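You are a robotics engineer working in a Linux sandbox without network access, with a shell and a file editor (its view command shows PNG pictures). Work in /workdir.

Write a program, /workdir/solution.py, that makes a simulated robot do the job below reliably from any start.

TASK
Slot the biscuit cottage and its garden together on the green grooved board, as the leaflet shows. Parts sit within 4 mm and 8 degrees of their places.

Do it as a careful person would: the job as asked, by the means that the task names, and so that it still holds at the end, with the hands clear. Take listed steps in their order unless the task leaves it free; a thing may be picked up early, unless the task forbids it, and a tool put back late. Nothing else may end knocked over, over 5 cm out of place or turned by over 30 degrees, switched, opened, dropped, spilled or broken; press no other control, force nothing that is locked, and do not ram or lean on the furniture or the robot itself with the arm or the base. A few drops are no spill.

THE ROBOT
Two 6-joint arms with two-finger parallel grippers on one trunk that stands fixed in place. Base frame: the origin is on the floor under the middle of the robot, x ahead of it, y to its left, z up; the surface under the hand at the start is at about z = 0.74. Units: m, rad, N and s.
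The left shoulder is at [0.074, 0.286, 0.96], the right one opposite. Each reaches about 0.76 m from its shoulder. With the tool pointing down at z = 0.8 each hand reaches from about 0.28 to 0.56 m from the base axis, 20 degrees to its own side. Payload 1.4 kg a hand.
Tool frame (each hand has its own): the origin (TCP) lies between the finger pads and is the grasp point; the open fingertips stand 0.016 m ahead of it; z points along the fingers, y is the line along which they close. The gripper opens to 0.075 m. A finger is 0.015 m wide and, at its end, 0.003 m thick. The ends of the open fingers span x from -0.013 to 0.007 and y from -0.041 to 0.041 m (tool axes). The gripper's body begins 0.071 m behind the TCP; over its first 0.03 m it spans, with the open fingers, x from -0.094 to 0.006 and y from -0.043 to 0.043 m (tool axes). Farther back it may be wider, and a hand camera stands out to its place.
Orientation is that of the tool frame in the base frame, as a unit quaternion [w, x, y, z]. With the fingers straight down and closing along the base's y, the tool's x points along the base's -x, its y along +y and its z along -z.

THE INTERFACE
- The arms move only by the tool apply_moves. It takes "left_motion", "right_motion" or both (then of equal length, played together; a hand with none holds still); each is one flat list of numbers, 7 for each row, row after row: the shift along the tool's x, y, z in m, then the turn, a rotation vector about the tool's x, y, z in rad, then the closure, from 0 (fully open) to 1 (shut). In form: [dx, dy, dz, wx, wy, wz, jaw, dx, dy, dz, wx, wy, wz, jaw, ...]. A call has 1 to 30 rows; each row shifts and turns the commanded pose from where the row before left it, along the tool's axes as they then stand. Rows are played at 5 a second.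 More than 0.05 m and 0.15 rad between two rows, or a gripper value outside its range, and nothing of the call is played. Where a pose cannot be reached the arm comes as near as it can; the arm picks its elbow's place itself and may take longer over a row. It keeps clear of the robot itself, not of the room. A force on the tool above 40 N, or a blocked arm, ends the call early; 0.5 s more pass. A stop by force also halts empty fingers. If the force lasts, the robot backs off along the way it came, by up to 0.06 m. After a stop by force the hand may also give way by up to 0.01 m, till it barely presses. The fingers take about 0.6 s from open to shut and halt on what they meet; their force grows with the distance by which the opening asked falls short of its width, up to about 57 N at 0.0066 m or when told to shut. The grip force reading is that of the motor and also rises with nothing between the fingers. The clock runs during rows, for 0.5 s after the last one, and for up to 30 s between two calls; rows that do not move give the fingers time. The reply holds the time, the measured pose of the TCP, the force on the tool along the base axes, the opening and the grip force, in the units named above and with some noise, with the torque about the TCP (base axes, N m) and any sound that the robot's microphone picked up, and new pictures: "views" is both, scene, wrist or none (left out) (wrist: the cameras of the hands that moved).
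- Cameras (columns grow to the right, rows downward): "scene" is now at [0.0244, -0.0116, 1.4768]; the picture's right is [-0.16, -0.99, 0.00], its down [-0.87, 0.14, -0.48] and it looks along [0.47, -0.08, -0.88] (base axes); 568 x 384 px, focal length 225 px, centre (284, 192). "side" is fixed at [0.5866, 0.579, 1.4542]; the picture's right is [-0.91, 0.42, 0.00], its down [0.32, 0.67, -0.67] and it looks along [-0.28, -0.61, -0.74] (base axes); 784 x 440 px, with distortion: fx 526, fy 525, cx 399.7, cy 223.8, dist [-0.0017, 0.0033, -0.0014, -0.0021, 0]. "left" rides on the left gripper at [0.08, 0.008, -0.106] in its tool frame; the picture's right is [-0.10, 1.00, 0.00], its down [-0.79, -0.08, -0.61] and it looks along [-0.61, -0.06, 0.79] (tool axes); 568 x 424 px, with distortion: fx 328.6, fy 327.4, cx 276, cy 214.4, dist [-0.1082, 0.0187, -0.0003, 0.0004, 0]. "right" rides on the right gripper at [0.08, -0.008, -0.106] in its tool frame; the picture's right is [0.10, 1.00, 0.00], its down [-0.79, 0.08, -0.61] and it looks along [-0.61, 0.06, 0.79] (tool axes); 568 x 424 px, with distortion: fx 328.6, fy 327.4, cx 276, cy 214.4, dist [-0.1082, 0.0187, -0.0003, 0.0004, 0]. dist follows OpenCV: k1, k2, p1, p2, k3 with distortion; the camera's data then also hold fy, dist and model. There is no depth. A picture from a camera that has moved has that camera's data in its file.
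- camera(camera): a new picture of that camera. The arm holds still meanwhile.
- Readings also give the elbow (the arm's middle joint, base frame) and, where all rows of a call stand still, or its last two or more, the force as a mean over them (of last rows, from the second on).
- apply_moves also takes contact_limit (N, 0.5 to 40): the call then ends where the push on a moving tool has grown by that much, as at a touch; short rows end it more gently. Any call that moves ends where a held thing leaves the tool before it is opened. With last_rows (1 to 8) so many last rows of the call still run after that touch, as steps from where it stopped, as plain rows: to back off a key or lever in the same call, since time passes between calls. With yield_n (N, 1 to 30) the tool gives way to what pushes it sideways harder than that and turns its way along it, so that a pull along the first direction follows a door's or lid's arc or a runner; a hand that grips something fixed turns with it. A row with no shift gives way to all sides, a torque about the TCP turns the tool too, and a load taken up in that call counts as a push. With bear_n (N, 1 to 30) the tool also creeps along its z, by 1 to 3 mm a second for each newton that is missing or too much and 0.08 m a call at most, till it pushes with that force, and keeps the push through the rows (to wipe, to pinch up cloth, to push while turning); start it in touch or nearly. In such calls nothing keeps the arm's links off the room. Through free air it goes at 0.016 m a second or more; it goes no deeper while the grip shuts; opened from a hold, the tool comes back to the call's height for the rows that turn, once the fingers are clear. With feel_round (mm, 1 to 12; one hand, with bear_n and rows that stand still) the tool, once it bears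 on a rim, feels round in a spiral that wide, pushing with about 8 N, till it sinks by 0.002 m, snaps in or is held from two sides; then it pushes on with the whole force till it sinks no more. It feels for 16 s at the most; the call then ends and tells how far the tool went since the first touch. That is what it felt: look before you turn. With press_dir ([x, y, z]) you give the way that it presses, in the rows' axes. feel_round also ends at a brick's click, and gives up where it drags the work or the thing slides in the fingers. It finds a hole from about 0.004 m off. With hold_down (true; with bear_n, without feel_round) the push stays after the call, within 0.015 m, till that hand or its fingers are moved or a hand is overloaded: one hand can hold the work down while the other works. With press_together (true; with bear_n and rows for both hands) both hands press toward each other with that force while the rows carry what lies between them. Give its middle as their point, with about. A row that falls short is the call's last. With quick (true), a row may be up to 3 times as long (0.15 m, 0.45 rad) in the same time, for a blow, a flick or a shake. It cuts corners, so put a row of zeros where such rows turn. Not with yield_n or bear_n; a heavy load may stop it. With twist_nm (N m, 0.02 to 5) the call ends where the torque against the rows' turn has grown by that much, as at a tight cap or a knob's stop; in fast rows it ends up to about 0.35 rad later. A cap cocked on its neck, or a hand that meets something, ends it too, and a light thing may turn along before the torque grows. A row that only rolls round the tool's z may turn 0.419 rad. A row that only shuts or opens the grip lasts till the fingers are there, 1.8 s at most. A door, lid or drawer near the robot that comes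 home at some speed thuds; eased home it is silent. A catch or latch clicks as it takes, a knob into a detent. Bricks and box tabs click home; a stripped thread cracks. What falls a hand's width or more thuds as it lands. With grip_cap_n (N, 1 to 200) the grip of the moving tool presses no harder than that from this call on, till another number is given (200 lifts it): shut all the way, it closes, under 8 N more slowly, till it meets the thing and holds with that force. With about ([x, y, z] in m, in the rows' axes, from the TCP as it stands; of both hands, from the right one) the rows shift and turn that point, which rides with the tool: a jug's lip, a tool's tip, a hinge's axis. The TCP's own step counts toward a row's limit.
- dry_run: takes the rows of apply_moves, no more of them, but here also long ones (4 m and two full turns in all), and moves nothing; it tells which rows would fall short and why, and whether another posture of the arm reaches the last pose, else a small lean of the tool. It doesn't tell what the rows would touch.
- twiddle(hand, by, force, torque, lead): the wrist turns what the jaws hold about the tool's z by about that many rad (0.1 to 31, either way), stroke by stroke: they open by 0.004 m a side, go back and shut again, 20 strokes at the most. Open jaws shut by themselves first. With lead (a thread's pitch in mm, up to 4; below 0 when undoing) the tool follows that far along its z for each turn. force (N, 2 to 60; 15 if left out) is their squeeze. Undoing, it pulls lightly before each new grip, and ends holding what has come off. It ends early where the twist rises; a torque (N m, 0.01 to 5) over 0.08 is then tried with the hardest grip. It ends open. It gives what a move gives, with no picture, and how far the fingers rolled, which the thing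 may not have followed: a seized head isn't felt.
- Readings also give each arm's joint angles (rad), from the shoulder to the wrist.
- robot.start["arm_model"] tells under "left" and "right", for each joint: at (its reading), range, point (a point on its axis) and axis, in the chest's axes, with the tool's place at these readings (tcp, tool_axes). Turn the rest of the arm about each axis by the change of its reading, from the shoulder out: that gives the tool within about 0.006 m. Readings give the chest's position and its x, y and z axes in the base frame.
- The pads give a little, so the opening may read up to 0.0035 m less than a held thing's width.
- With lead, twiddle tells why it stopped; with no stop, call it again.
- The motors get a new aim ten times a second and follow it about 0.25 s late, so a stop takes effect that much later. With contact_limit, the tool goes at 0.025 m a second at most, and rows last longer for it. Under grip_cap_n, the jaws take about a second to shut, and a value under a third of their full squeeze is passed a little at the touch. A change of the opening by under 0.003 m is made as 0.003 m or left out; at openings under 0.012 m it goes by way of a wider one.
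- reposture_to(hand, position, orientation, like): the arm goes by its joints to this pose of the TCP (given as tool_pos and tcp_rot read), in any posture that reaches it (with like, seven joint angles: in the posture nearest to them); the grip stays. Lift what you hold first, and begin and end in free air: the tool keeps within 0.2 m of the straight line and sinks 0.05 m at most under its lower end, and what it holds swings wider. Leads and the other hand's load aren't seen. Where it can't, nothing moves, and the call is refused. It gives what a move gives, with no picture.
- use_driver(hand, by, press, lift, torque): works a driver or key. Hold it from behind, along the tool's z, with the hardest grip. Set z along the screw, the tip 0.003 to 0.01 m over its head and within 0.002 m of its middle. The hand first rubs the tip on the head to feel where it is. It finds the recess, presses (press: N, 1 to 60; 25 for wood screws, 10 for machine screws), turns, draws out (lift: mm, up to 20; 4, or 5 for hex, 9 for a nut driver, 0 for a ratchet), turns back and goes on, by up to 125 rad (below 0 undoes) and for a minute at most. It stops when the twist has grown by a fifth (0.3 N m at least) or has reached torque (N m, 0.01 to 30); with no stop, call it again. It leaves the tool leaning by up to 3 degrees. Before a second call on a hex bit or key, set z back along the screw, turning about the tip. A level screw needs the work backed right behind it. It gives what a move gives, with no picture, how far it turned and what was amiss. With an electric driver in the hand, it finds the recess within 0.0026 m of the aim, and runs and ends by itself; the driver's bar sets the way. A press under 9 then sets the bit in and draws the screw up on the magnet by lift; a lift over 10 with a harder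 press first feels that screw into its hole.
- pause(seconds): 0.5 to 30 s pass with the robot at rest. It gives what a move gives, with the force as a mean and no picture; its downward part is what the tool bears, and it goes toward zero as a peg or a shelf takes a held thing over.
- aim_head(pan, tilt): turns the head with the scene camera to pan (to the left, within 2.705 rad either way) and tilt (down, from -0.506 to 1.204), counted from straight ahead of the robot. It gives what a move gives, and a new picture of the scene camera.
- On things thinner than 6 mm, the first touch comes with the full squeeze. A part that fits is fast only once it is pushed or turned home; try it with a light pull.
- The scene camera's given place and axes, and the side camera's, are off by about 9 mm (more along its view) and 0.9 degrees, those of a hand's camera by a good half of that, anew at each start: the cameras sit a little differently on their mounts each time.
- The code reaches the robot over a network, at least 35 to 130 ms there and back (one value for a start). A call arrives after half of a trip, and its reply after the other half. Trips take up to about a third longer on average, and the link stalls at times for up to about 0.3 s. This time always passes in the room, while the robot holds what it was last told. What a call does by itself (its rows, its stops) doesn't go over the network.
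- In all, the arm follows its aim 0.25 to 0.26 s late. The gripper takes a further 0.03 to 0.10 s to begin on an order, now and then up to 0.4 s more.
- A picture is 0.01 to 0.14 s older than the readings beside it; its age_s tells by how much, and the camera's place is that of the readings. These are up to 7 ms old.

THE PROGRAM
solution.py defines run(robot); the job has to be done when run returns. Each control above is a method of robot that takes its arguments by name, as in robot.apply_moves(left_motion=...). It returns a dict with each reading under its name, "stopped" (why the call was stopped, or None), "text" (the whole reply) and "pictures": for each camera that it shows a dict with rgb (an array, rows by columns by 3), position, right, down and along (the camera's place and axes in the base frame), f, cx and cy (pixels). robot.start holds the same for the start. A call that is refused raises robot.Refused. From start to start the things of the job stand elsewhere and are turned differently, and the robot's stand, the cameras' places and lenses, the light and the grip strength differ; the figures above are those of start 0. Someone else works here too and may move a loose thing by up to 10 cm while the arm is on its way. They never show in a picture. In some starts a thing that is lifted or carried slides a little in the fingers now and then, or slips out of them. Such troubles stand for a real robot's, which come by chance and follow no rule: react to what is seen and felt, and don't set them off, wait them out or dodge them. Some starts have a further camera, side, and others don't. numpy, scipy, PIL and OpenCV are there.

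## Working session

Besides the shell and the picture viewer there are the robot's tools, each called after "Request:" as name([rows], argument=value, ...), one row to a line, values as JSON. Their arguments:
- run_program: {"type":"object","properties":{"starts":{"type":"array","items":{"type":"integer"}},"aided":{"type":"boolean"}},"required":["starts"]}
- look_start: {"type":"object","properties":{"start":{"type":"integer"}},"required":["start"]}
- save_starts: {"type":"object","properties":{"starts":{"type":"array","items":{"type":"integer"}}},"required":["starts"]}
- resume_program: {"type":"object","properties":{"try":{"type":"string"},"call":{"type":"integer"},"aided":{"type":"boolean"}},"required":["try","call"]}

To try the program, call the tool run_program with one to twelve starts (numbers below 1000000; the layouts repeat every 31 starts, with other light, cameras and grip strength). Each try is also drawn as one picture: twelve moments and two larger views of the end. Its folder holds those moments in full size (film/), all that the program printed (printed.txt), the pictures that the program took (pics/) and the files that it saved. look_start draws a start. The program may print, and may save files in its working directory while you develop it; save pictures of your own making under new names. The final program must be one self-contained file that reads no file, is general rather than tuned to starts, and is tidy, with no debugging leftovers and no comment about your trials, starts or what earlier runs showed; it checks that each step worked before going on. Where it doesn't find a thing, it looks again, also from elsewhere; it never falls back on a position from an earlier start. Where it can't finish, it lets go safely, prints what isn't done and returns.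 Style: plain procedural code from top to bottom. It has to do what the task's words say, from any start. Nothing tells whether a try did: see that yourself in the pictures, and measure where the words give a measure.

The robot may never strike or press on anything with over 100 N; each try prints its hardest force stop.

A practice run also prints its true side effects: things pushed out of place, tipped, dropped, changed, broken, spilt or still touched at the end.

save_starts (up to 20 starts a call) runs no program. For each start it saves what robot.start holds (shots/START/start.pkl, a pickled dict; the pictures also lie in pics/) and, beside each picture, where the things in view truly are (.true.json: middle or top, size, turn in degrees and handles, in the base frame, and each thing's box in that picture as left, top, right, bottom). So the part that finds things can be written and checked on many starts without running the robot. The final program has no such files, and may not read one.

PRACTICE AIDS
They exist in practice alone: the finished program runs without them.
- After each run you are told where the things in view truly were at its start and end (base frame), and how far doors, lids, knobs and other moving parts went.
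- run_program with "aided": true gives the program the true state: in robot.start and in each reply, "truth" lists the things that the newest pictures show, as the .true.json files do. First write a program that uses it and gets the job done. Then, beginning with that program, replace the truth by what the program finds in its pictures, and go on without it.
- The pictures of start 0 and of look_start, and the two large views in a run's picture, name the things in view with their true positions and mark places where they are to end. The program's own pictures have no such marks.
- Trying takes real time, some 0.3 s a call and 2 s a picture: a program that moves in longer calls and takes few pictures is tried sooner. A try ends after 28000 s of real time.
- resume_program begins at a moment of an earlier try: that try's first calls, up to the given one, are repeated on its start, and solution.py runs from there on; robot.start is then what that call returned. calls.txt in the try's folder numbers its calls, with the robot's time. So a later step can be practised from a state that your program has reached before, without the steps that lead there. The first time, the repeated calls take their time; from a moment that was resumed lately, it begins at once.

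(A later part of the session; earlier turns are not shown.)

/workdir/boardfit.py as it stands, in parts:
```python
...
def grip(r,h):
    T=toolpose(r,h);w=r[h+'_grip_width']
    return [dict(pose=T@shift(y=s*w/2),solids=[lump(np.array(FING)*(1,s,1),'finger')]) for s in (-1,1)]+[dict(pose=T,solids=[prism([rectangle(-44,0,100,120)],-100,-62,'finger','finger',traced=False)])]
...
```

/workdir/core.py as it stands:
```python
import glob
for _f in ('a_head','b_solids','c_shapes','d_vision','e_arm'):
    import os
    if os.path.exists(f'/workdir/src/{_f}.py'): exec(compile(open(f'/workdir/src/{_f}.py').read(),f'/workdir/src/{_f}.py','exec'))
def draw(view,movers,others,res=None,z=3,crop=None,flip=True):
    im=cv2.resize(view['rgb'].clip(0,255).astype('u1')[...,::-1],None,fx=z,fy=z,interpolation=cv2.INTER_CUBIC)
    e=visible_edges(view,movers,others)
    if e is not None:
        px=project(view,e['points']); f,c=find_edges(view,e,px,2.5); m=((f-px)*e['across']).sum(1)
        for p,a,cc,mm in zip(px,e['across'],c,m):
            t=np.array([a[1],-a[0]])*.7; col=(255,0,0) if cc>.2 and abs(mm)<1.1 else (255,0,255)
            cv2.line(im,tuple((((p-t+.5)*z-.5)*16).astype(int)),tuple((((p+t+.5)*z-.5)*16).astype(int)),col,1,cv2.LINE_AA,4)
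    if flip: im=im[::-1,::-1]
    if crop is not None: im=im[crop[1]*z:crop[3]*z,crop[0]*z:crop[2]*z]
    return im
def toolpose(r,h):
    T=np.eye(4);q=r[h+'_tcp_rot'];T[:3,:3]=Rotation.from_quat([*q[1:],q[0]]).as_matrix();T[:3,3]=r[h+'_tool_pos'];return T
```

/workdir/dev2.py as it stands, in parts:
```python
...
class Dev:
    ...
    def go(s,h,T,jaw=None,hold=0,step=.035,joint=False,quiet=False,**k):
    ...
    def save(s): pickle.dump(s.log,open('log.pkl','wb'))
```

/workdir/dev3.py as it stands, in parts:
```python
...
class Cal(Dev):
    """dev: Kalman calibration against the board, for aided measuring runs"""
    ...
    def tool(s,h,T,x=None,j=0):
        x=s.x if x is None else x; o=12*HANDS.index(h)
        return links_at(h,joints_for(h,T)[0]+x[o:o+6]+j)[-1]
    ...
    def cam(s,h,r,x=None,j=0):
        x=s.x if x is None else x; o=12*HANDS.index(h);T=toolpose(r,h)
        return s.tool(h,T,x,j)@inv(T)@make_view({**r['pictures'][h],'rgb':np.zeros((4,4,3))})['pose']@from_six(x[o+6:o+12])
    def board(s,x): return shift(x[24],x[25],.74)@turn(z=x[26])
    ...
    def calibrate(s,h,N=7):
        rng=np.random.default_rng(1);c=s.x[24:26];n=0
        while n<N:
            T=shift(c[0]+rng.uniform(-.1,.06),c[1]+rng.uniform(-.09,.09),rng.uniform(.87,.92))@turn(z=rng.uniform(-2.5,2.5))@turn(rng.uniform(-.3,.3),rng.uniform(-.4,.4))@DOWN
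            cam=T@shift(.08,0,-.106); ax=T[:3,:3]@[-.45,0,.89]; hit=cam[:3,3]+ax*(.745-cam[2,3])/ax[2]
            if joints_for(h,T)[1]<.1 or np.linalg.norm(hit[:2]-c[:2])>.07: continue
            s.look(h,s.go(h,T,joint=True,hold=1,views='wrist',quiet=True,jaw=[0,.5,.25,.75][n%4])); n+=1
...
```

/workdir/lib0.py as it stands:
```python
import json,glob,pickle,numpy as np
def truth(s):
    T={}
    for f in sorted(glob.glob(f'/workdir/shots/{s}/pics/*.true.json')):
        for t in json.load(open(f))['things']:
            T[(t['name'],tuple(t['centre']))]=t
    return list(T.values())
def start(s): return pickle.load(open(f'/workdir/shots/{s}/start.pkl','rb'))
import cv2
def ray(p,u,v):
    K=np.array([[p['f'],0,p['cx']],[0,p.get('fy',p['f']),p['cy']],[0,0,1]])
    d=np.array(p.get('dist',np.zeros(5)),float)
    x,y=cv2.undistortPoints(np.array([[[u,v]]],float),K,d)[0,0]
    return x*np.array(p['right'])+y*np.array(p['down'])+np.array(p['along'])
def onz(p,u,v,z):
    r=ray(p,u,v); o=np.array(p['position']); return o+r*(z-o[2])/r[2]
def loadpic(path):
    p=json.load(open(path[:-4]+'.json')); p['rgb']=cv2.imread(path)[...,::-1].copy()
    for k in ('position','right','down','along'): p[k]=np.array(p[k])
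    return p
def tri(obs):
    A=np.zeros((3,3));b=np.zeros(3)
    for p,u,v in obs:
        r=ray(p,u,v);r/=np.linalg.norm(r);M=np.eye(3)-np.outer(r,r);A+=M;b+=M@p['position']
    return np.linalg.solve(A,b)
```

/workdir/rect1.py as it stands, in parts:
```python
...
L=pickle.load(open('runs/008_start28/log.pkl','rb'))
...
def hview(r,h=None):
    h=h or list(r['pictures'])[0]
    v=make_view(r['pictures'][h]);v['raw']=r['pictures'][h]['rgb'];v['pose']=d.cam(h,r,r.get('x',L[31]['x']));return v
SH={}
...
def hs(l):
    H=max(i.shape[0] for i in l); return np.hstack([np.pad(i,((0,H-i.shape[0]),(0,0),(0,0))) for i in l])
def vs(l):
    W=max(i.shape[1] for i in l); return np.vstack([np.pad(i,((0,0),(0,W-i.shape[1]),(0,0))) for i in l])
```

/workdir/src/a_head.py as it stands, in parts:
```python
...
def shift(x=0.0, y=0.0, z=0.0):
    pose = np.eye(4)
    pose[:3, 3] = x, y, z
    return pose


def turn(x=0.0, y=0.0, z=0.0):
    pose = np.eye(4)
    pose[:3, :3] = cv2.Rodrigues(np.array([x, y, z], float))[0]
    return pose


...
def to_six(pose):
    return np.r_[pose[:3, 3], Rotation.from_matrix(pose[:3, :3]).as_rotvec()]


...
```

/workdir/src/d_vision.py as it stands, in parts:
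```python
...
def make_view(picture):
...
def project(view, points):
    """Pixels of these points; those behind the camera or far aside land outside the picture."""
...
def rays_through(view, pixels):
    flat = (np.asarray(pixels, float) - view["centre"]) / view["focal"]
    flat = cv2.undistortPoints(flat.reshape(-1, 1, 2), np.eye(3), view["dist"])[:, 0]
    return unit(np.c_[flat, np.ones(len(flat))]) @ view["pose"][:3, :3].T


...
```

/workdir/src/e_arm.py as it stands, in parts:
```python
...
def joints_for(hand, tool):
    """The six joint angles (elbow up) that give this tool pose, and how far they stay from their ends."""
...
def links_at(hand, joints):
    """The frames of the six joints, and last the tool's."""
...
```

View /workdir/v/a.png

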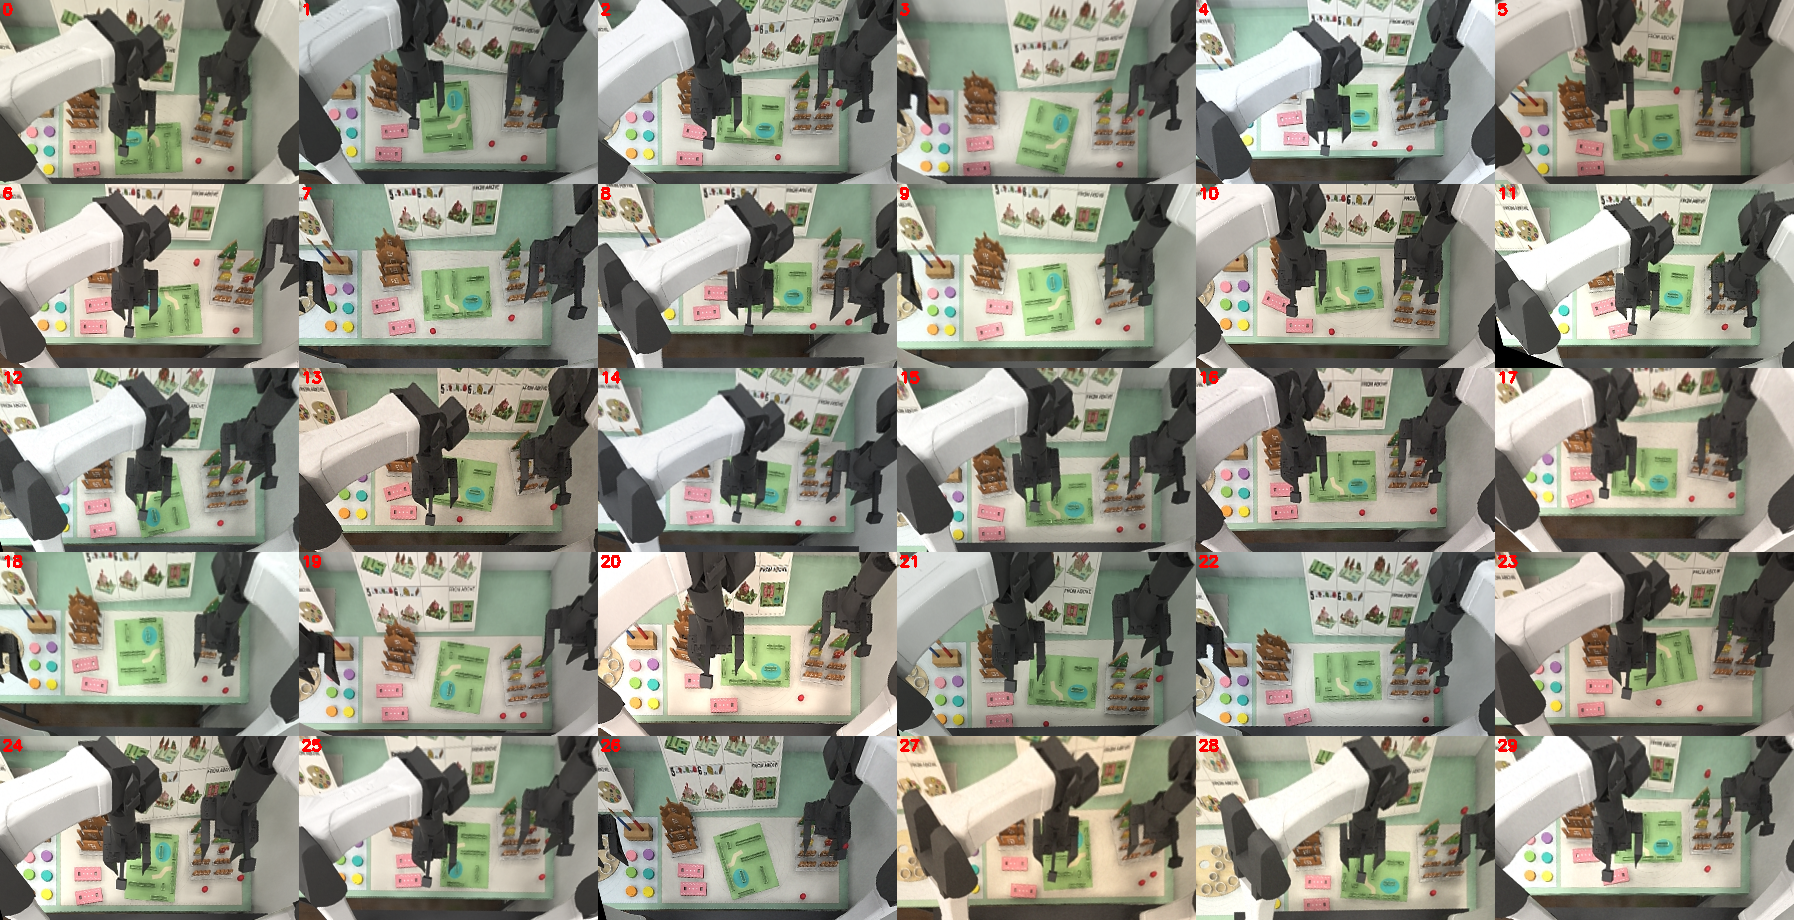

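```bash
cd /workdir && cat > t.py <<'E'
from core import *
from lib0 import *
ims=[]
for s in (6,8,13,18,21,28):
    T=truth(s)
    g=np.mean([t['centre'][:2] for t in T if t['name'].split()[0] in('fence','gate','frog','toadstool','cleft','pointed')],0)
    h=np.mean([t['centre'][:2] for t in T if t['name'].split()[0] in('wall','gable')],0)
    p=start(s)['pictures']['scene'];v=make_view(p);im=p['rgb'][...,::-1].copy()
    def line(a,b,c):
        px=project(v,np.array([a,b],float)); cv2.line(im,tuple(px[0].astype(int)),tuple(px[1].astype(int)),c,1)
    for dy,c in((.2,(0,0,255)),(.3,(255,0,0))):
        line([-.1,g[1]-dy,0],[.5,g[1]-dy,0],c); line([.5,g[1]-dy,.74],[.9,g[1]-dy,.74],c)
    line([h[0]+.1,h[1],.74],[h[0]+.1,g[1],.74],(255,0,255))
    line([h[0]-.2,h[1]+.13,.74],[h[0]+.1,h[1]+.13,.74],(255,0,255))
    ims.append(im)
cv2.imwrite('v/a.png',np.vstack([np.hstack(ims[i:i+3]) for i in range(0,6,3)]))
E
python t.py && echo ok
```

```text
ok
```

View /workdir/v/a.png

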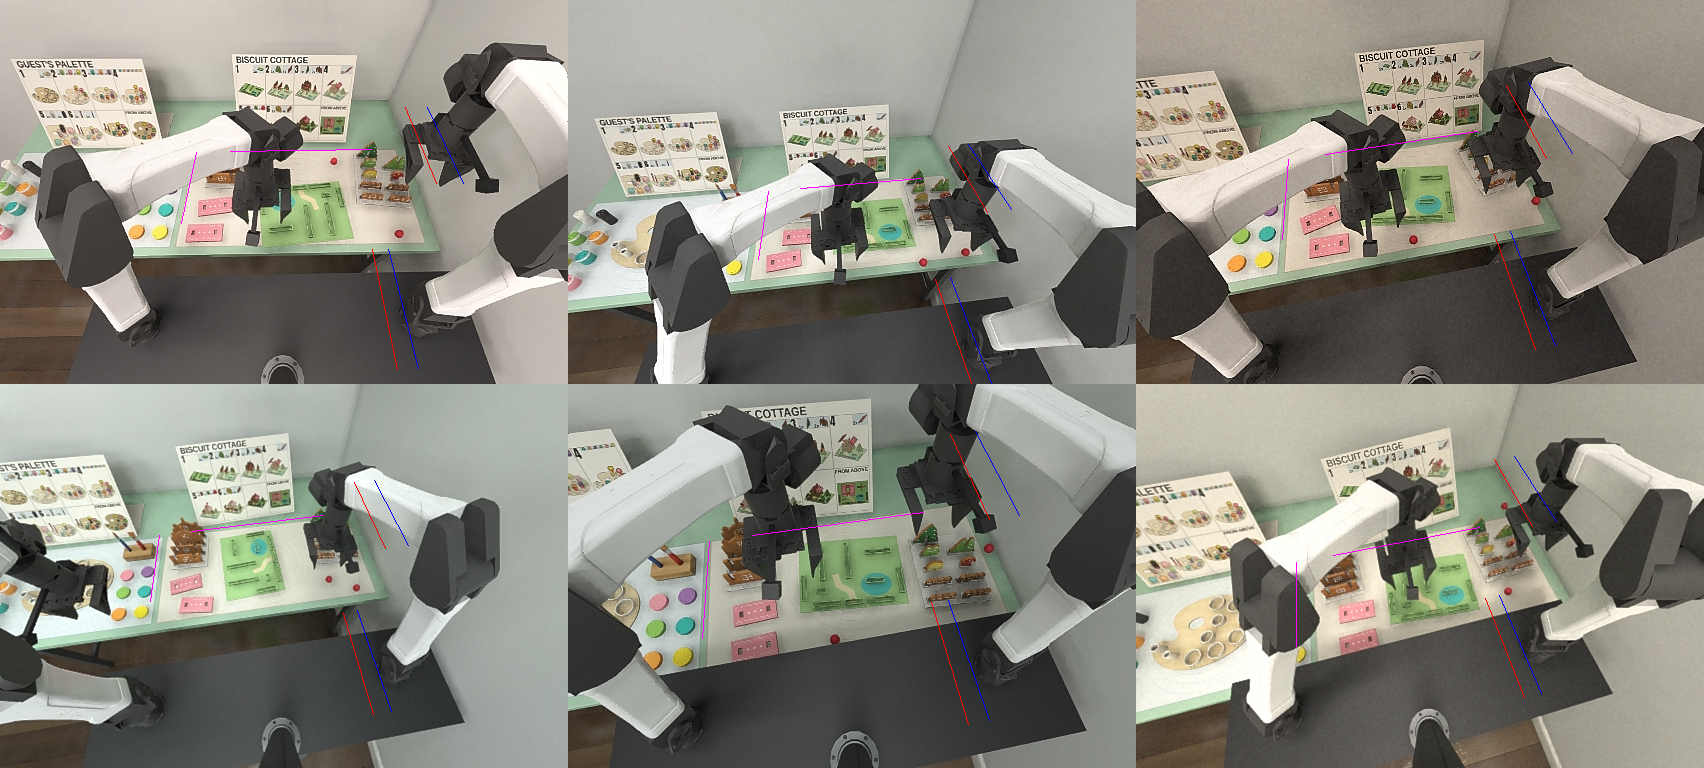

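```bash
cd /workdir && cat > t.py <<'E'
from rect1 import *
vs_=make_view(L[0]['pictures']['scene']);vh=hview(SH['fence'])
def tri2(obs):
    A=np.zeros((3,3));b=np.zeros(3)
    for v,px in obs:
        r=rays_through(v,[px])[0];M=np.eye(3)-np.outer(r,r);A+=M;b+=M@v['pose'][:3,3]
    return np.linalg.solve(A,b)
p=tri2([(vs_,(476,309)),(vh,(142,115))]);print(p)
r=rays_through(vh,[(142,71)])[0];o=vh['pose'][:3,3];print(o+r*(p[1]-o[1])/r[1])
E
python t.py
```

```text
[ 0.04085996 -0.48653103  0.84905885]
[ 0.16903126 -0.48653103  0.77326549]
```

```bash
cd /workdir && cat > t.py <<'E'
from rect1 import *
from lib0 import start
vs_=make_view(L[0]['pictures']['scene']);vh=hview(SH['fence']);vh2=hview(SH['wall'])
ims=[]
for v in (vs_,vh,vh2,make_view(L[0]['pictures']['side'])):
    im=(255*(v['rgb']/255.)**.6).astype('u1')[...,::-1].copy()
    for x,z,c in ((.2,.82,(0,0,255)),(.2,.76,(255,0,0)),(.17,.9,(0,255,0))):
        P=np.c_[np.full(60,x),np.linspace(-.5,.5,60),np.full(60,z)]
        for p in project(v,P): cv2.circle(im,tuple(p.astype(int)),1,c,-1)
    ims.append(im)
cv2.imwrite('v/a.png',vs([hs(ims[:2]),hs(ims[2:])]))
E
python t.py && echo ok
```

```text
ok
```

View /workdir/v/a.png

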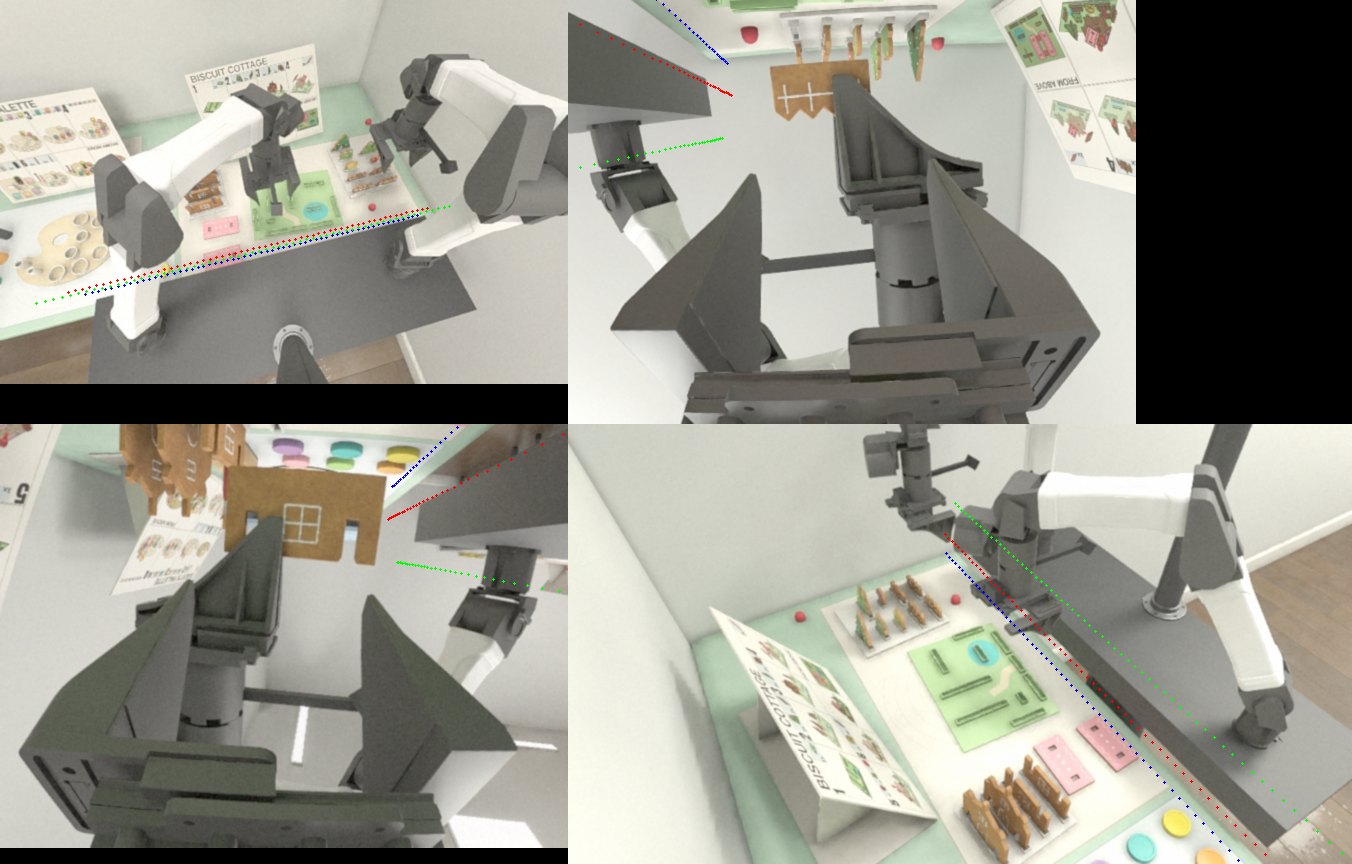

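```bash
cd /workdir && cat > t.py <<'E'
from rect1 import *
vs_=make_view(L[0]['pictures']['scene']);vd=make_view(L[0]['pictures']['side']);vh=hview(SH['wall'])
def tri2(obs):
    A=np.zeros((3,3));b=np.zeros(3)
    for v,px in obs:
        r=rays_through(v,[px])[0];M=np.eye(3)-np.outer(r,r);A+=M;b+=M@v['pose'][:3,3]
    return np.linalg.solve(A,b)
print(tri2([(vs_,(97,298)),(vd,(713,408)),(vh,(416,119))]), tri2([(vd,(702,425)),(vh,(420,86))]))
E
python t.py
```

```text
[0.16449518 0.4268176  0.84961195] [0.16269505 0.44608067 0.80001563]
```

```bash
cd /workdir
cat > solution.py <<'E'
import sys; sys.path.insert(0,'/workdir')
from dev3 import *
def run(robot):
    sys.stdout=open('dev.txt','w',buffering=1)
    d=Cal(robot); go=d.go
    park={'left':shift(.25,.36,1.0)@DOWN,'right':shift(.25,-.33,1.0)@DOWN}
    for h in HANDS: go(h,park[h],joint=True)
    h='left'; d.calibrate(h,4)
    T=shift(d.x[24]+.03,d.x[25],.86)@turn(y=-10*DEG)@DOWN
    q0=joints_for(h,T)[0]; go(h,T,joint=True)
    seq=list(range(0,8))+list(range(8,-8,-1))+list(range(-8,9))
    for k in seq:
        r=go(h,links_at(h,q0+k*.002*np.array([1,1,1,1.5,1.5,1.5]))[-1],hold=1,views='wrist',quiet=True); r['tag']='tri'; r['x']=d.x.copy()
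    rng=np.random.default_rng(0)
    for n in range(12):
        G=shift(*rng.uniform(-.02,.02,3))@T
        go(h,shift(z=.03)@G,quiet=True); r=go(h,G,quiet=True); r['tag']='first'; r['goal']=G
        if n%2:
            q=joints_for(h,G)[0]; path=[G]+[links_at(h,q+a*np.array([1,1,-1,1,1,1]))[-1] for a in np.repeat([.014,-.012,.01,-.008,.006,-.004,.002,0],1)]
            robot.apply_moves(left_motion=sum([[*map(float,to_six(inv(a)@b)),d.jaw[h]] for a,b in zip(path,path[1:])],[]))
            r=go(h,G,quiet=True); r['tag']='dither'; r['goal']=G
        for i in range(5):
            r=go(h,d.cmd[h]@inv(toolpose(r,h))@G,quiet=True); r['tag']='it'; r['goal']=G
        for i in range(4):
            G=shift(z=-.004)@G
            r=go(h,shift(z=-.004)@d.cmd[h],quiet=True); r['tag']='down'; r['goal']=G
    d.save()
E
```

```text
(no output)
```

Request:
run_program(starts=[5,22], aided=true)

```text
start 5: the program ran to its end; ended at 197 s after 192 calls; force stops 0; side effects: none; picture: runs/009_start5/film.png
truly, at the start (base frame, m): grooved board middle [0.374, -0.005, 0.747], turned -86.0 degrees; wall biscuit middle [0.429, 0.265, 0.778], turned -82.0 degrees; wall biscuit middle [0.388, 0.259, 0.778], turned -82.0 degrees; gable biscuit middle [0.513, 0.276, 0.807], turned -82.0 degrees; gable biscuit middle [0.471, 0.27, 0.807], turned -82.0 degrees; cleft tree biscuit middle [0.481, -0.346, 0.784], turned -94.0 degrees; pointed tree biscuit middle [0.533, -0.258, 0.793], turned -94.0 degrees; frog biscuit middle [0.488, -0.254, 0.775], turned -94.0 degrees; toadstool biscuit middle [0.437, -0.343, 0.772], turned -94.0 degrees; fence biscuit middle [0.392, -0.34, 0.767], turned -94.0 degrees; fence biscuit middle [0.398, -0.248,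 0.767], turned -94.0 degrees; fence biscuit middle [0.347, -0.337, 0.767], turned -94.0 degrees; fence biscuit middle [0.353, -0.245, 0.767], turned -94.0 degrees; gate biscuit middle [0.443, -0.251, 0.771], turned -94.0 degrees; roof biscuit middle [0.309, 0.233, 0.744], turned -99.0 degrees; roof biscuit middle [0.223, 0.228, 0.744], turned -87.0 degrees
truly, at the end (base frame, m): grooved board middle [0.374, -0.005, 0.747], turned -86.0 degrees; wall biscuit middle [0.429, 0.265, 0.778], turned -82.0 degrees; wall biscuit middle [0.388, 0.259, 0.778], turned -82.0 degrees; gable biscuit middle [0.513, 0.276, 0.807], turned -82.0 degrees; gable biscuit middle [0.471, 0.27, 0.807], turned -82.0 degrees; cleft tree biscuit middle [0.481, -0.346, 0.784], turned -94.0 degrees; pointed tree biscuit middle [0.533, -0.258, 0.793], turned -94.0 degrees; frog biscuit middle [0.488, -0.254, 0.775], turned -94.0 degrees; toadstool biscuit middle [0.437, -0.343, 0.772], turned -94.0 degrees; fence biscuit middle [0.392, -0.34, 0.767], turned -94.0 degrees; fence biscuit middle [0.398, -0.248, 0.767], turned -94.0 degrees; fence biscuit middle [0.347, -0.337, 0.767], turned -94.0 degrees; fence biscuit middle [0.353, -0.245, 0.767], turned -94.0 degrees; gate biscuit middle [0.443, -0.251, 0.771], turned -94.0 degrees; roof biscuit middle [0.309, 0.233, 0.744], turned -99.0 degrees; roof biscuit middle [0.223, 0.228, 0.744], turned -87.0 degrees

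start 22: the program ran to its end; ended at 186 s after 192 calls; force stops 0; side effects: none; picture: runs/009_start22/film.png
truly, at the start (base frame, m): grooved board middle [0.406, -0.025, 0.747], turned -88.0 degrees; wall biscuit middle [0.429, 0.283, 0.778], turned -93.0 degrees; wall biscuit middle [0.387, 0.286, 0.778], turned -93.0 degrees; gable biscuit middle [0.513, 0.278, 0.807], turned -93.0 degrees; gable biscuit middle [0.471, 0.281, 0.807], turned -93.0 degrees; cleft tree biscuit middle [0.46, -0.336, 0.784], turned -90.0 degrees; pointed tree biscuit middle [0.505, -0.244, 0.793], turned -90.0 degrees; frog biscuit middle [0.46, -0.244, 0.775], turned -90.0 degrees; toadstool biscuit middle [0.415, -0.336, 0.772], turned -90.0 degrees; fence biscuit middle [0.37, -0.336, 0.767], turned -90.0 degrees; fence biscuit middle [0.37, -0.244, 0.767], turned -90.0 degrees; fence biscuit middle [0.325, -0.336, 0.767], turned -90.0 degrees; fence biscuit middle [0.325, -0.244, 0.767], turned -90.0 degrees; gate biscuit middle [0.415, -0.244, 0.771], turned -90.0 degrees; roof biscuit middle [0.316, 0.272, 0.744], turned -87.0 degrees; roof biscuit middle [0.226, 0.192, 0.744], turned -77.0 degrees
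truly, at the end (base frame, m): grooved board middle [0.406, -0.025, 0.747], turned -88.0 degrees; wall biscuit middle [0.429, 0.283, 0.778], turned -93.0 degrees; wall biscuit middle [0.387, 0.286, 0.778], turned -93.0 degrees; gable biscuit middle [0.513, 0.278, 0.807], turned -93.0 degrees; gable biscuit middle [0.471, 0.281, 0.807], turned -93.0 degrees; cleft tree biscuit middle [0.46, -0.336, 0.784], turned -90.0 degrees; pointed tree biscuit middle [0.505, -0.244, 0.793], turned -90.0 degrees; frog biscuit middle [0.46, -0.244, 0.775], turned -90.0 degrees; toadstool biscuit middle [0.415, -0.336, 0.772], turned -90.0 degrees; fence biscuit middle [0.37, -0.336, 0.767], turned -90.0 degrees; fence biscuit middle [0.37, -0.244, 0.767], turned -90.0 degrees; fence biscuit middle [0.325, -0.336, 0.767], turned -90.0 degrees; fence biscuit middle [0.325, -0.244, 0.767], turned -90.0 degrees; gate biscuit middle [0.415, -0.244, 0.771], turned -90.0 degrees; roof biscuit middle [0.316, 0.272, 0.744], turned -87.0 degrees; roof biscuit middle [0.226, 0.192, 0.744], turned -77.0 degrees
```

```bash
cd /workdir && cat > t.py <<'E'
from dev3 import *
import matplotlib; matplotlib.use('Agg'); import matplotlib.pyplot as plt
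fig,ax=plt.subplots(2,6,figsize=(18,7))
for k,s in enumerate((5,22)):
    L=pickle.load(open(f'runs/009_start{s}/log.pkl','rb'))
    class F: start=L[0]
    d=Cal(F);h='left';C=[];R=[];TR=[]
    for r in L:
        if r.get('tag')=='tri':
            C.append(joints_for(h,r['cmd'])[0]);j=np.array(r['left_joint angles']);R.append(joints_for(h,toolpose(r,h))[0])
            d.x=r['x'];v=make_view(r['pictures'][h]);v['pose']=Cm=d.cam(h,r);B=d.board(d.x)
            G=[dict(g,pose=d.tool(h,toolpose(r,h))@inv(toolpose(r,h))@g['pose']) for g in grip(r,h)]
            Fi=fit(v,[dict(pose=B,solids=BOARD)],G,Cm,[.004]*3+[.02]*3,spans=(12,8,4,2.5,2))
            TR.append(joints_for(h,inv(Fi['motion'])@d.tool(h,toolpose(r,h)))[0]-d.x[:6])
    C,R,TR=map(np.array,(C,R,TR))
    for j in range(6):
        ax[k,j].plot((C[:,j]-C[0,j])*1e3,'k.-',(R[:,j]-C[0,j])*1e3,'b.-',(TR[:,j]-C[0,j])*1e3,'r.-')
    line=''
    for r in L:
        if 'goal' in r:
            e=(toolpose(r,h)[:3,3]-r['goal'][:3,3])*1e3
            if r['tag']=='first': print(line); line=''
            line+=r['tag'][:2]+'(%.1f %.1f %.1f)'%tuple(e)
plt.tight_layout();plt.savefig('v/a.png',dpi=90)
E
python t.py && echo ok
```

```text
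Traceback (most recent call last):
  File "/workdir/t.py", line 2, in <module>
    import matplotlib; matplotlib.use('Agg'); import matplotlib.pyplot as plt
    ^^^^^^^^^^^^^^^^^
ModuleNotFoundError: No module named 'matplotlib'
```

```bash
cd /workdir && cat >> core.py <<'E'

def plot(series,w=300,h=300,lim=None):
    im=np.full((h,w,3),255,'u1');a=np.concatenate(series);lo,hi=lim or (a.min(),a.max())
    for g in range(int(np.ceil(lo/5))*5,int(hi)+1,5): y=int(h-1-(g-lo)/(hi-lo)*(h-1));cv2.line(im,(0,y),(w,y),(220,220,220));cv2.putText(im,str(g),(0,y),0,.35,(0,0,0))
    for s,c in zip(series,((0,0,0),(255,0,0),(0,0,255),(0,160,0))):
        P=np.c_[np.linspace(15,w-5,len(s)),h-1-(s-lo)/(hi-lo)*(h-1)].astype(int);cv2.polylines(im,[P],False,c,1,cv2.LINE_AA)
        for p in P: cv2.circle(im,tuple(p),2,c,-1)
    return im
E
sed -i '/matplotlib/d; s/^fig,ax.*/ims=[]/; s/ax\[k,j\].plot.*/ims.append(plot([(X[:,j]-C[0,j])*1e3 for X in (C,R,TR)]))/; s/^plt.*/cv2.imwrite("v\/a.png",np.vstack([np.hstack(ims[:6]),np.hstack(ims[6:])]))/' t.py && python t.py && echo ok
```

```text
fi(-0.3 1.9 4.9)it(-0.1 -0.1 -1.9)it(1.0 -1.5 0.3)it(-1.7 0.9 -4.9)it(-0.5 0.4 -2.0)it(-0.4 0.2 0.9)do(0.2 0.4 2.6)do(1.1 -0.2 5.9)do(1.3 -1.7 7.3)do(1.8 0.1 8.3)
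fi(0.1 0.9 4.9)di(-1.4 0.6 2.2)it(-1.0 0.8 1.9)it(0.8 -1.1 0.9)it(-0.2 -0.1 -1.9)it(0.3 -0.4 -0.5)it(0.2 -0.1 -0.8)do(0.3 0.3 1.3)do(1.0 0.3 2.3)do(0.1 0.2 2.6)do(0.4 0.1 2.1)
fi(-0.2 -2.0 4.8)it(-0.1 -0.2 0.7)it(-0.6 0.4 -1.5)it(0.6 1.2 -0.5)it(0.2 0.3 -0.3)it(0.2 0.3 -0.3)do(-0.3 -0.3 1.6)do(0.5 0.0 3.4)do(0.7 0.3 4.1)do(-0.6 0.3 3.9)
fi(1.0 -0.6 5.3)di(-1.6 -0.0 1.8)it(0.4 -1.2 -0.2)it(0.5 -0.3 1.3)it(0.7 -0.2 1.3)it(-0.0 0.7 0.4)it(-0.2 0.6 0.1)do(0.1 0.2 1.6)do(-0.1 -0.1 1.1)do(-0.3 0.8 0.8)do(0.1 0.5 0.4)
fi(0.4 0.6 3.6)it(-0.2 -1.4 2.7)it(-0.5 1.5 -4.8)it(0.8 -1.3 2.5)it(0.3 1.4 -1.8)it(-2.0 -0.5 -2.7)do(-1.2 -1.2 1.0)do(-2.5 0.4 -0.5)do(-2.2 0.4 -0.2)do(-1.6 0.4 0.0)
fi(-0.7 -2.4 7.8)di(-1.6 -0.3 3.2)it(-0.8 -0.4 3.0)it(-0.2 -1.7 -0.3)it(-1.0 1.3 -4.7)it(1.3 -0.3 0.7)it(1.1 -0.3 0.9)do(0.8 0.6 2.1)do(1.3 0.2 3.7)do(0.9 0.2 4.8)do(1.0 0.1 4.8)
fi(1.1 0.5 5.3)it(-0.6 -0.2 1.8)it(-0.4 0.1 0.2)it(-0.8 0.3 -0.9)it(-0.1 0.1 -0.8)it(-0.0 -0.0 -0.7)do(1.8 -0.0 2.3)do(1.0 -1.2 2.9)do(0.2 -0.5 2.5)do(-0.1 -0.2 1.3)
fi(-2.0 -1.4 6.7)di(-1.1 -0.5 3.9)it(0.1 -0.4 2.6)it(-0.1 -0.7 0.2)it(-0.4 0.4 -1.1)it(-0.3 -0.3 -1.7)it(0.5 0.1 -0.8)do(-0.3 0.5 1.1)do(0.6 -0.2 3.0)do(0.2 0.7 2.1)do(0.2 0.5 3.0)
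fi(-3.3 -3.0 3.8)it(0.3 0.2 2.3)it(0.5 0.8 -0.6)it(0.7 1.2 -1.0)it(-0.1 0.4 -0.8)it(0.3 0.0 0.2)do(1.1 -0.6 3.5)do(0.8 -1.1 3.7)do(0.2 -0.9 3.8)do(-0.2 -0.5 2.2)
fi(0.6 -1.1 5.6)di(-1.5 2.0 2.1)it(0.6 -1.0 2.4)it(1.6 0.9 1.8)it(-0.6 -0.5 -1.1)it(-0.4 -0.1 -0.8)it(-0.8 -0.2 -2.6)do(-0.9 -0.7 -1.0)do(-0.7 -1.0 0.3)do(-1.1 -0.0 0.3)do(-0.9 -0.6 2.6)
fi(1.8 0.9 7.0)it(-1.7 -0.2 -0.8)it(-0.4 1.5 -1.3)it(-0.6 -0.6 -0.7)it(-0.3 -0.8 -0.6)it(0.3 -0.3 -0.6)do(1.0 -0.6 3.0)do(1.6 -1.4 3.5)do(1.7 0.2 3.3)do(0.8 -0.9 3.3)

fi(-0.6 2.8 -10.4)it(-0.4 -1.1 6.6)it(1.6 -2.7 5.7)it(-0.1 -0.9 -0.0)it(-0.2 0.5 -2.4)it(-0.7 0.0 -2.8)do(-1.3 1.0 -3.5)do(-2.6 2.0 -5.0)do(-0.7 0.6 -1.3)do(-2.7 1.9 -4.3)
fi(-0.2 1.6 -2.3)di(-0.1 0.3 -2.0)it(-0.1 -0.2 -1.3)it(0.2 0.3 -0.0)it(-0.6 -0.2 0.2)it(-0.9 1.0 -0.0)it(1.1 -0.7 2.1)do(1.6 -0.2 2.4)do(-0.8 -0.9 0.7)do(0.2 -0.8 2.1)do(-0.1 -1.5 3.2)
fi(-3.6 1.4 -4.4)it(1.7 -0.9 6.2)it(0.2 1.0 1.9)it(1.1 -0.0 -0.8)it(-0.1 -1.0 -4.3)it(-0.4 -0.2 -3.4)do(-0.7 0.7 -2.2)do(-0.1 0.6 -0.8)do(-0.5 0.4 -0.9)do(-0.6 -0.1 -0.6)
fi(0.1 -1.4 -0.7)di(-0.6 0.9 -2.1)it(0.5 0.4 0.6)it(-0.7 0.3 1.8)it(0.6 -0.8 1.9)it(-0.1 -1.0 -0.2)it(0.2 0.1 -0.9)do(1.6 0.2 2.4)do(-0.1 -1.0 1.4)do(0.4 0.9 -0.1)do(1.6 -0.6 2.7)
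fi(14.7 -1.5 11.7)it(12.1 -3.8 2.6)it(6.1 0.3 -12.0)it(8.9 -3.6 5.6)it(14.4 -8.9 8.0)it(6.8 -4.3 -4.4)do(-9.1 11.6 -8.6)do(-15.9 15.9 -4.1)do(-24.9 23.1 -5.6)do(-26.2 24.3 -5.2)
fi(-29.4 22.5 8.5)di(-30.1 26.0 8.5)it(1.4 0.6 -0.2)it(-1.0 -0.6 -0.4)it(0.9 -0.1 0.9)it(-0.3 0.4 -0.7)it(1.4 -1.5 4.8)do(1.7 -0.8 6.4)do(-0.6 -1.3 5.8)do(-0.9 0.2 3.6)do(-1.1 1.5 2.0)
fi(-31.1 28.0 3.7)it(0.5 2.4 1.4)it(1.0 -0.6 3.0)it(0.8 -0.5 1.7)it(-2.2 0.8 -2.8)it(0.0 -1.0 0.4)do(-2.3 0.0 -1.8)do(-2.7 0.5 -1.8)do(-1.9 0.1 0.1)do(-3.1 1.3 -0.5)
fi(-30.8 26.1 5.0)di(-26.3 24.1 12.1)it(-3.8 3.0 -5.6)it(-0.7 -0.1 0.9)it(0.0 -0.2 0.5)it(2.9 -2.1 4.4)it(-2.0 1.5 -4.9)do(-1.6 0.7 -3.6)do(-1.0 1.4 -2.7)do(-1.6 0.3 -0.7)do(-2.2 1.2 -1.9)
fi(-10.9 11.1 -4.0)it(-5.9 4.7 1.3)it(-0.3 0.6 -0.3)it(0.1 0.6 0.1)it(3.3 -2.7 -0.6)it(2.7 -1.0 -0.1)do(1.9 -0.3 -0.8)do(-2.3 3.5 -3.2)do(-1.7 2.8 -3.7)do(-3.0 3.5 -4.6)
fi(-36.8 26.8 -10.8)di(-27.8 21.0 -1.9)it(-7.1 6.8 -0.7)it(-0.1 1.4 -3.9)it(1.5 -2.4 4.5)it(-1.3 1.6 -4.5)it(1.5 -2.2 4.1)do(-1.6 0.2 -1.7)do(-1.8 0.3 -2.8)do(-3.3 1.8 -0.6)do(-3.7 1.8 -1.0)
fi(-37.2 29.6 -9.8)it(-2.0 1.1 5.7)it(2.2 -1.9 5.3)it(-0.5 0.2 -2.9)it(0.4 0.5 -1.1)it(-0.4 -0.0 -0.0)do(-2.9 2.0 -2.9)do(-3.0 1.9 -1.9)do(-3.9 2.6 -1.6)do(-2.2 1.6 1.7)
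ok
```

View /workdir/v/a.png

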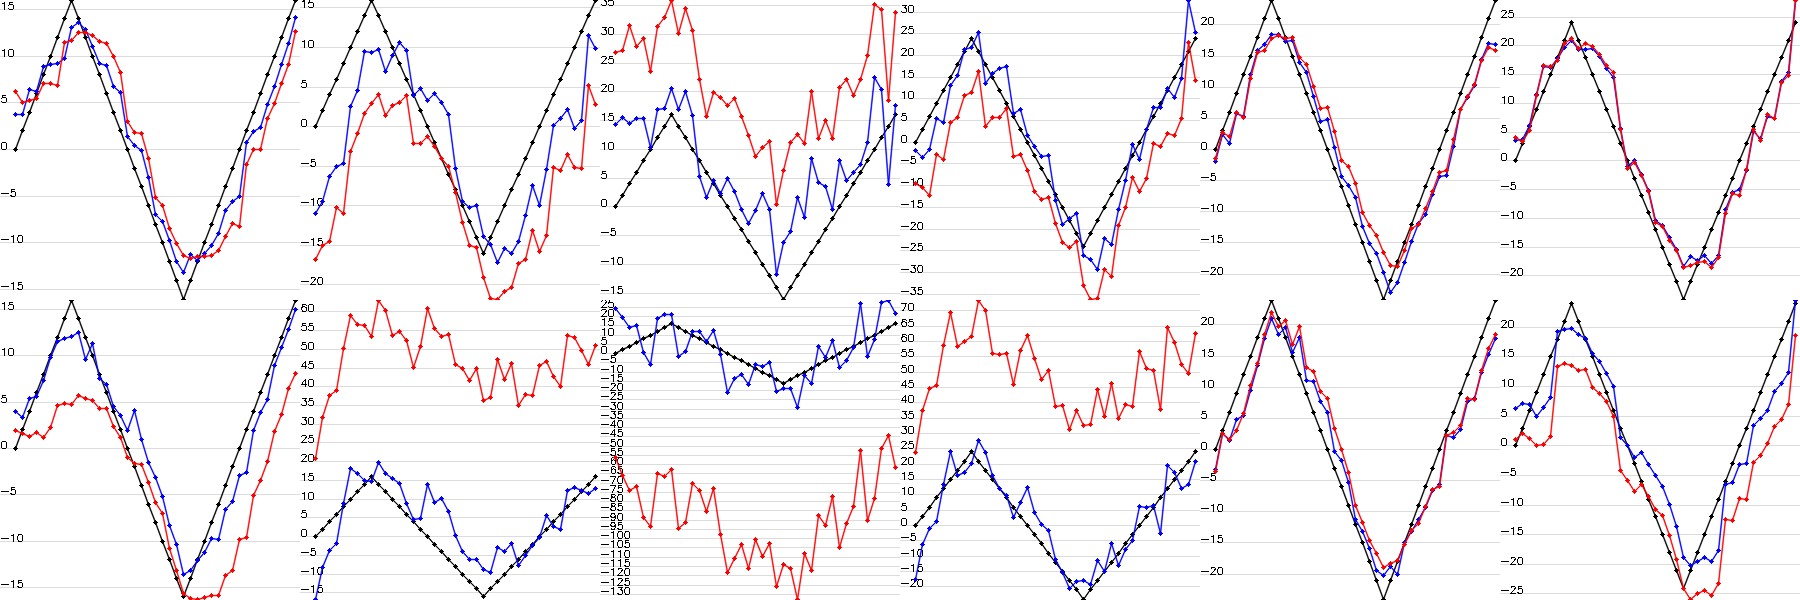

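```bash
cd /workdir && python - <<'E'
from dev3 import *
L=pickle.load(open(f'runs/009_start22/log.pkl','rb'))
n=0
for r in L:
    if 'goal' in r:
        n+=1
        if 42<n<52 or n in(1,2,3): print(r['tag'],joints_for('left',r['cmd'])[0].round(3),joints_for('left',toolpose(r,'left'))[0].round(3),round(joints_for('left',r['cmd'])[1],3),[l for l in r['text'].split('\n') if 'reach' in l or 'short' in l])
E
```

```text
first [-0.701  1.104  0.677  1.227  0.112 -0.694] [-0.7    1.148  0.634  1.255  0.119 -0.692] 0.073 []
it [-0.702  1.062  0.717  1.2    0.106 -0.696] [-0.703  1.083  0.692  1.22   0.113 -0.695] 0.087 []
it [-0.7    1.084  0.701  1.206  0.106 -0.694] [-0.702  1.087  0.687  1.212  0.109 -0.693] 0.082 []
first [-0.704  1.273  0.24   1.495  0.113 -0.696] [-0.687  1.209  0.316  1.383  0.105 -0.682] -0.046 ['left hand out of reach, approached as far as the arm can: row 1 (row 1: joint 4 at its end (1 is at the shoulder); short by 0.01 m and 0.052 rad)']
it [-0.704  1.273  0.24   1.495  0.113 -0.696] [-0.695  1.264  0.24   1.42   0.112 -0.685] -0.046 ['left hand out of reach, approached as far as the arm can: row 1 (row 1: joint 4 at its end (1 is at the shoulder); short by 0.012 m and 0.07 rad)']
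it [-0.704  1.273  0.24   1.495  0.113 -0.696] [-0.696  1.293  0.24   1.439  0.112 -0.687] -0.046 ['left hand out of reach, approached as far as the arm can: row 1 (row 1: joint 4 at its end (1 is at the shoulder); short by 0.008 m and 0.052 rad)']
it [-0.704  1.273  0.24   1.495  0.113 -0.696] [-0.698  1.218  0.321  1.39   0.112 -0.689] -0.046 ['left hand out of reach, approached as far as the arm can: row 1 (row 1: joint 4 at its end (1 is at the shoulder); short by 0.011 m and 0.035 rad)']
it [-0.704  1.273  0.24   1.495  0.113 -0.696] [-0.698  1.205  0.342  1.349  0.11  -0.695] -0.046 ['left hand out of reach, approached as far as the arm can: row 1 (row 1: joint 4 at its end (1 is at the shoulder); short by 0.006 m and 0.07 rad)']
it [-0.704  1.273  0.24   1.495  0.113 -0.696] [-0.702  1.202  0.393  1.348  0.113 -0.699] -0.046 ['left hand out of reach, approached as far as the arm can: row 1 (row 1: joint 4 at its end (1 is at the shoulder); short by 0.013 m and 0.087 rad)']
down [-0.702  1.185  0.443  1.315  0.113 -0.699] [-0.698  1.183  0.463  1.39   0.112 -0.696] 0.016 []
down [-0.702  1.174  0.482  1.287  0.113 -0.699] [-0.7    1.168  0.491  1.405  0.111 -0.696] 0.023 []
down [-0.702  1.165  0.515  1.263  0.113 -0.699] [-0.701  1.151  0.552  1.408  0.112 -0.697] 0.029 []
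```

```bash
cd /workdir && python - <<'E'
from dev3 import *
np.set_printoptions(suppress=True,linewidth=200)
ims=[]
for s in (5,22):
    L=pickle.load(open(f'runs/009_start{s}/log.pkl','rb'))
    R=[r for r in L if r.get('tag')=='tri']
    for r in L[:4]: print(r['left_joint angles'],joints_for('left',toolpose(r,'left'))[0].round(3),r['right_joint angles'],joints_for('right',toolpose(r,'right'))[0].round(3))
    J=np.array([r['left_joint angles'] for r in R]);C=np.array([joints_for('left',r['cmd'])[0] for r in R])
    J=J[:,[0,1,3,4,5,6]]
    for j in range(6):
        sg=np.sign(np.corrcoef(J[:,j],C[:,j])[0,1]); a=sg*J[:,j]; ims.append(plot([(C[:,j]-C[:,j].mean())*1e3,(a-a.mean())*1e3]))
print({k:v for k,v in R[0]['pictures']['left'].items() if k!='rgb'})
cv2.imwrite("v/a.png",np.vstack([np.hstack(ims[:6]),np.hstack(ims[6:])]))
E
```

```text
[0.599, 0.38, 0.0, 1.475, 1.285, 1.578, 0.6] [-0.598  0.381  1.476  1.284  0.008 -0.602] [0.248, 0.192, 0.0, 1.721, 1.227, 1.566, 0.25] [0.248 0.192 1.722 1.226 0.006 0.25 ]
[-0.241, -0.108, 0.0, 1.854, 1.389, 1.581, -0.241] [ 0.241 -0.108  1.854  1.389  0.011  0.241] [0.248, 0.192, 0.0, 1.721, 1.227, 1.566, 0.25] [0.247 0.192 1.722 1.226 0.006 0.249]
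[-0.241, -0.108, 0.0, 1.854, 1.389, 1.583, -0.239] [ 0.24  -0.108  1.854  1.389  0.011  0.24 ] [-0.124, -0.124, 0.0, 1.861, 1.4, 1.573, -0.127] [-0.124 -0.124  1.86   1.399 -0.003 -0.126]
[0.857, 0.674, 0.0, 1.271, 1.049, 1.606, -1.51] [-0.857  0.674  1.27   1.049  0.037  1.507] [-0.126, -0.124, 0.0, 1.861, 1.398, 1.571, -0.127] [-0.126 -0.124  1.861  1.398 -0.001 -0.126]
[-0.312, 0.115, 0.0, 1.81, 1.223, 1.583, -0.312] [0.312 0.116 1.809 1.224 0.011 0.314] [0.182, 0.103, 0.0, 1.819, 1.215, 1.566, 0.182] [0.181 0.101 1.82  1.213 0.007 0.181]
[-0.246, -0.106, 0.0, 1.852, 1.398, 1.576, -0.25] [ 0.246 -0.106  1.852  1.398  0.005  0.25 ] [0.182, 0.103, 0.0, 1.819, 1.215, 1.566, 0.182] [0.18  0.101 1.82  1.213 0.007 0.182]
[-0.248, -0.105, 0.0, 1.852, 1.396, 1.576, -0.251] [ 0.246 -0.105  1.852  1.397  0.007  0.25 ] [-0.126, -0.124, 0.0, 1.864, 1.4, 1.574, -0.122] [-0.126 -0.126  1.865  1.398 -0.005 -0.122]
[0.833, 0.866, 0.0, 0.934, 1.189, 1.602, -1.527] [-0.832  0.863  0.938  1.187  0.031  1.528] [-0.126, -0.124, 0.0, 1.864, 1.396, 1.576, -0.122] [-0.125 -0.124  1.864  1.397 -0.005 -0.121]
{'position': array([ 0.3394, -0.0147,  0.9519]), 'right': array([0.0983, 0.9951, 0.0101]), 'down': array([ 0.6654, -0.0732,  0.7429]), 'along': array([ 0.74  , -0.0663, -0.6694]), 'f': 328.6, 'cx': 276.0, 'cy': 214.4, 'fy': 327.4, 'dist': array([-0.1082,  0.0187, -0.0003,  0.0004,  0.    ]), 'model': 'radial', 'age_s': 0.025}
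```

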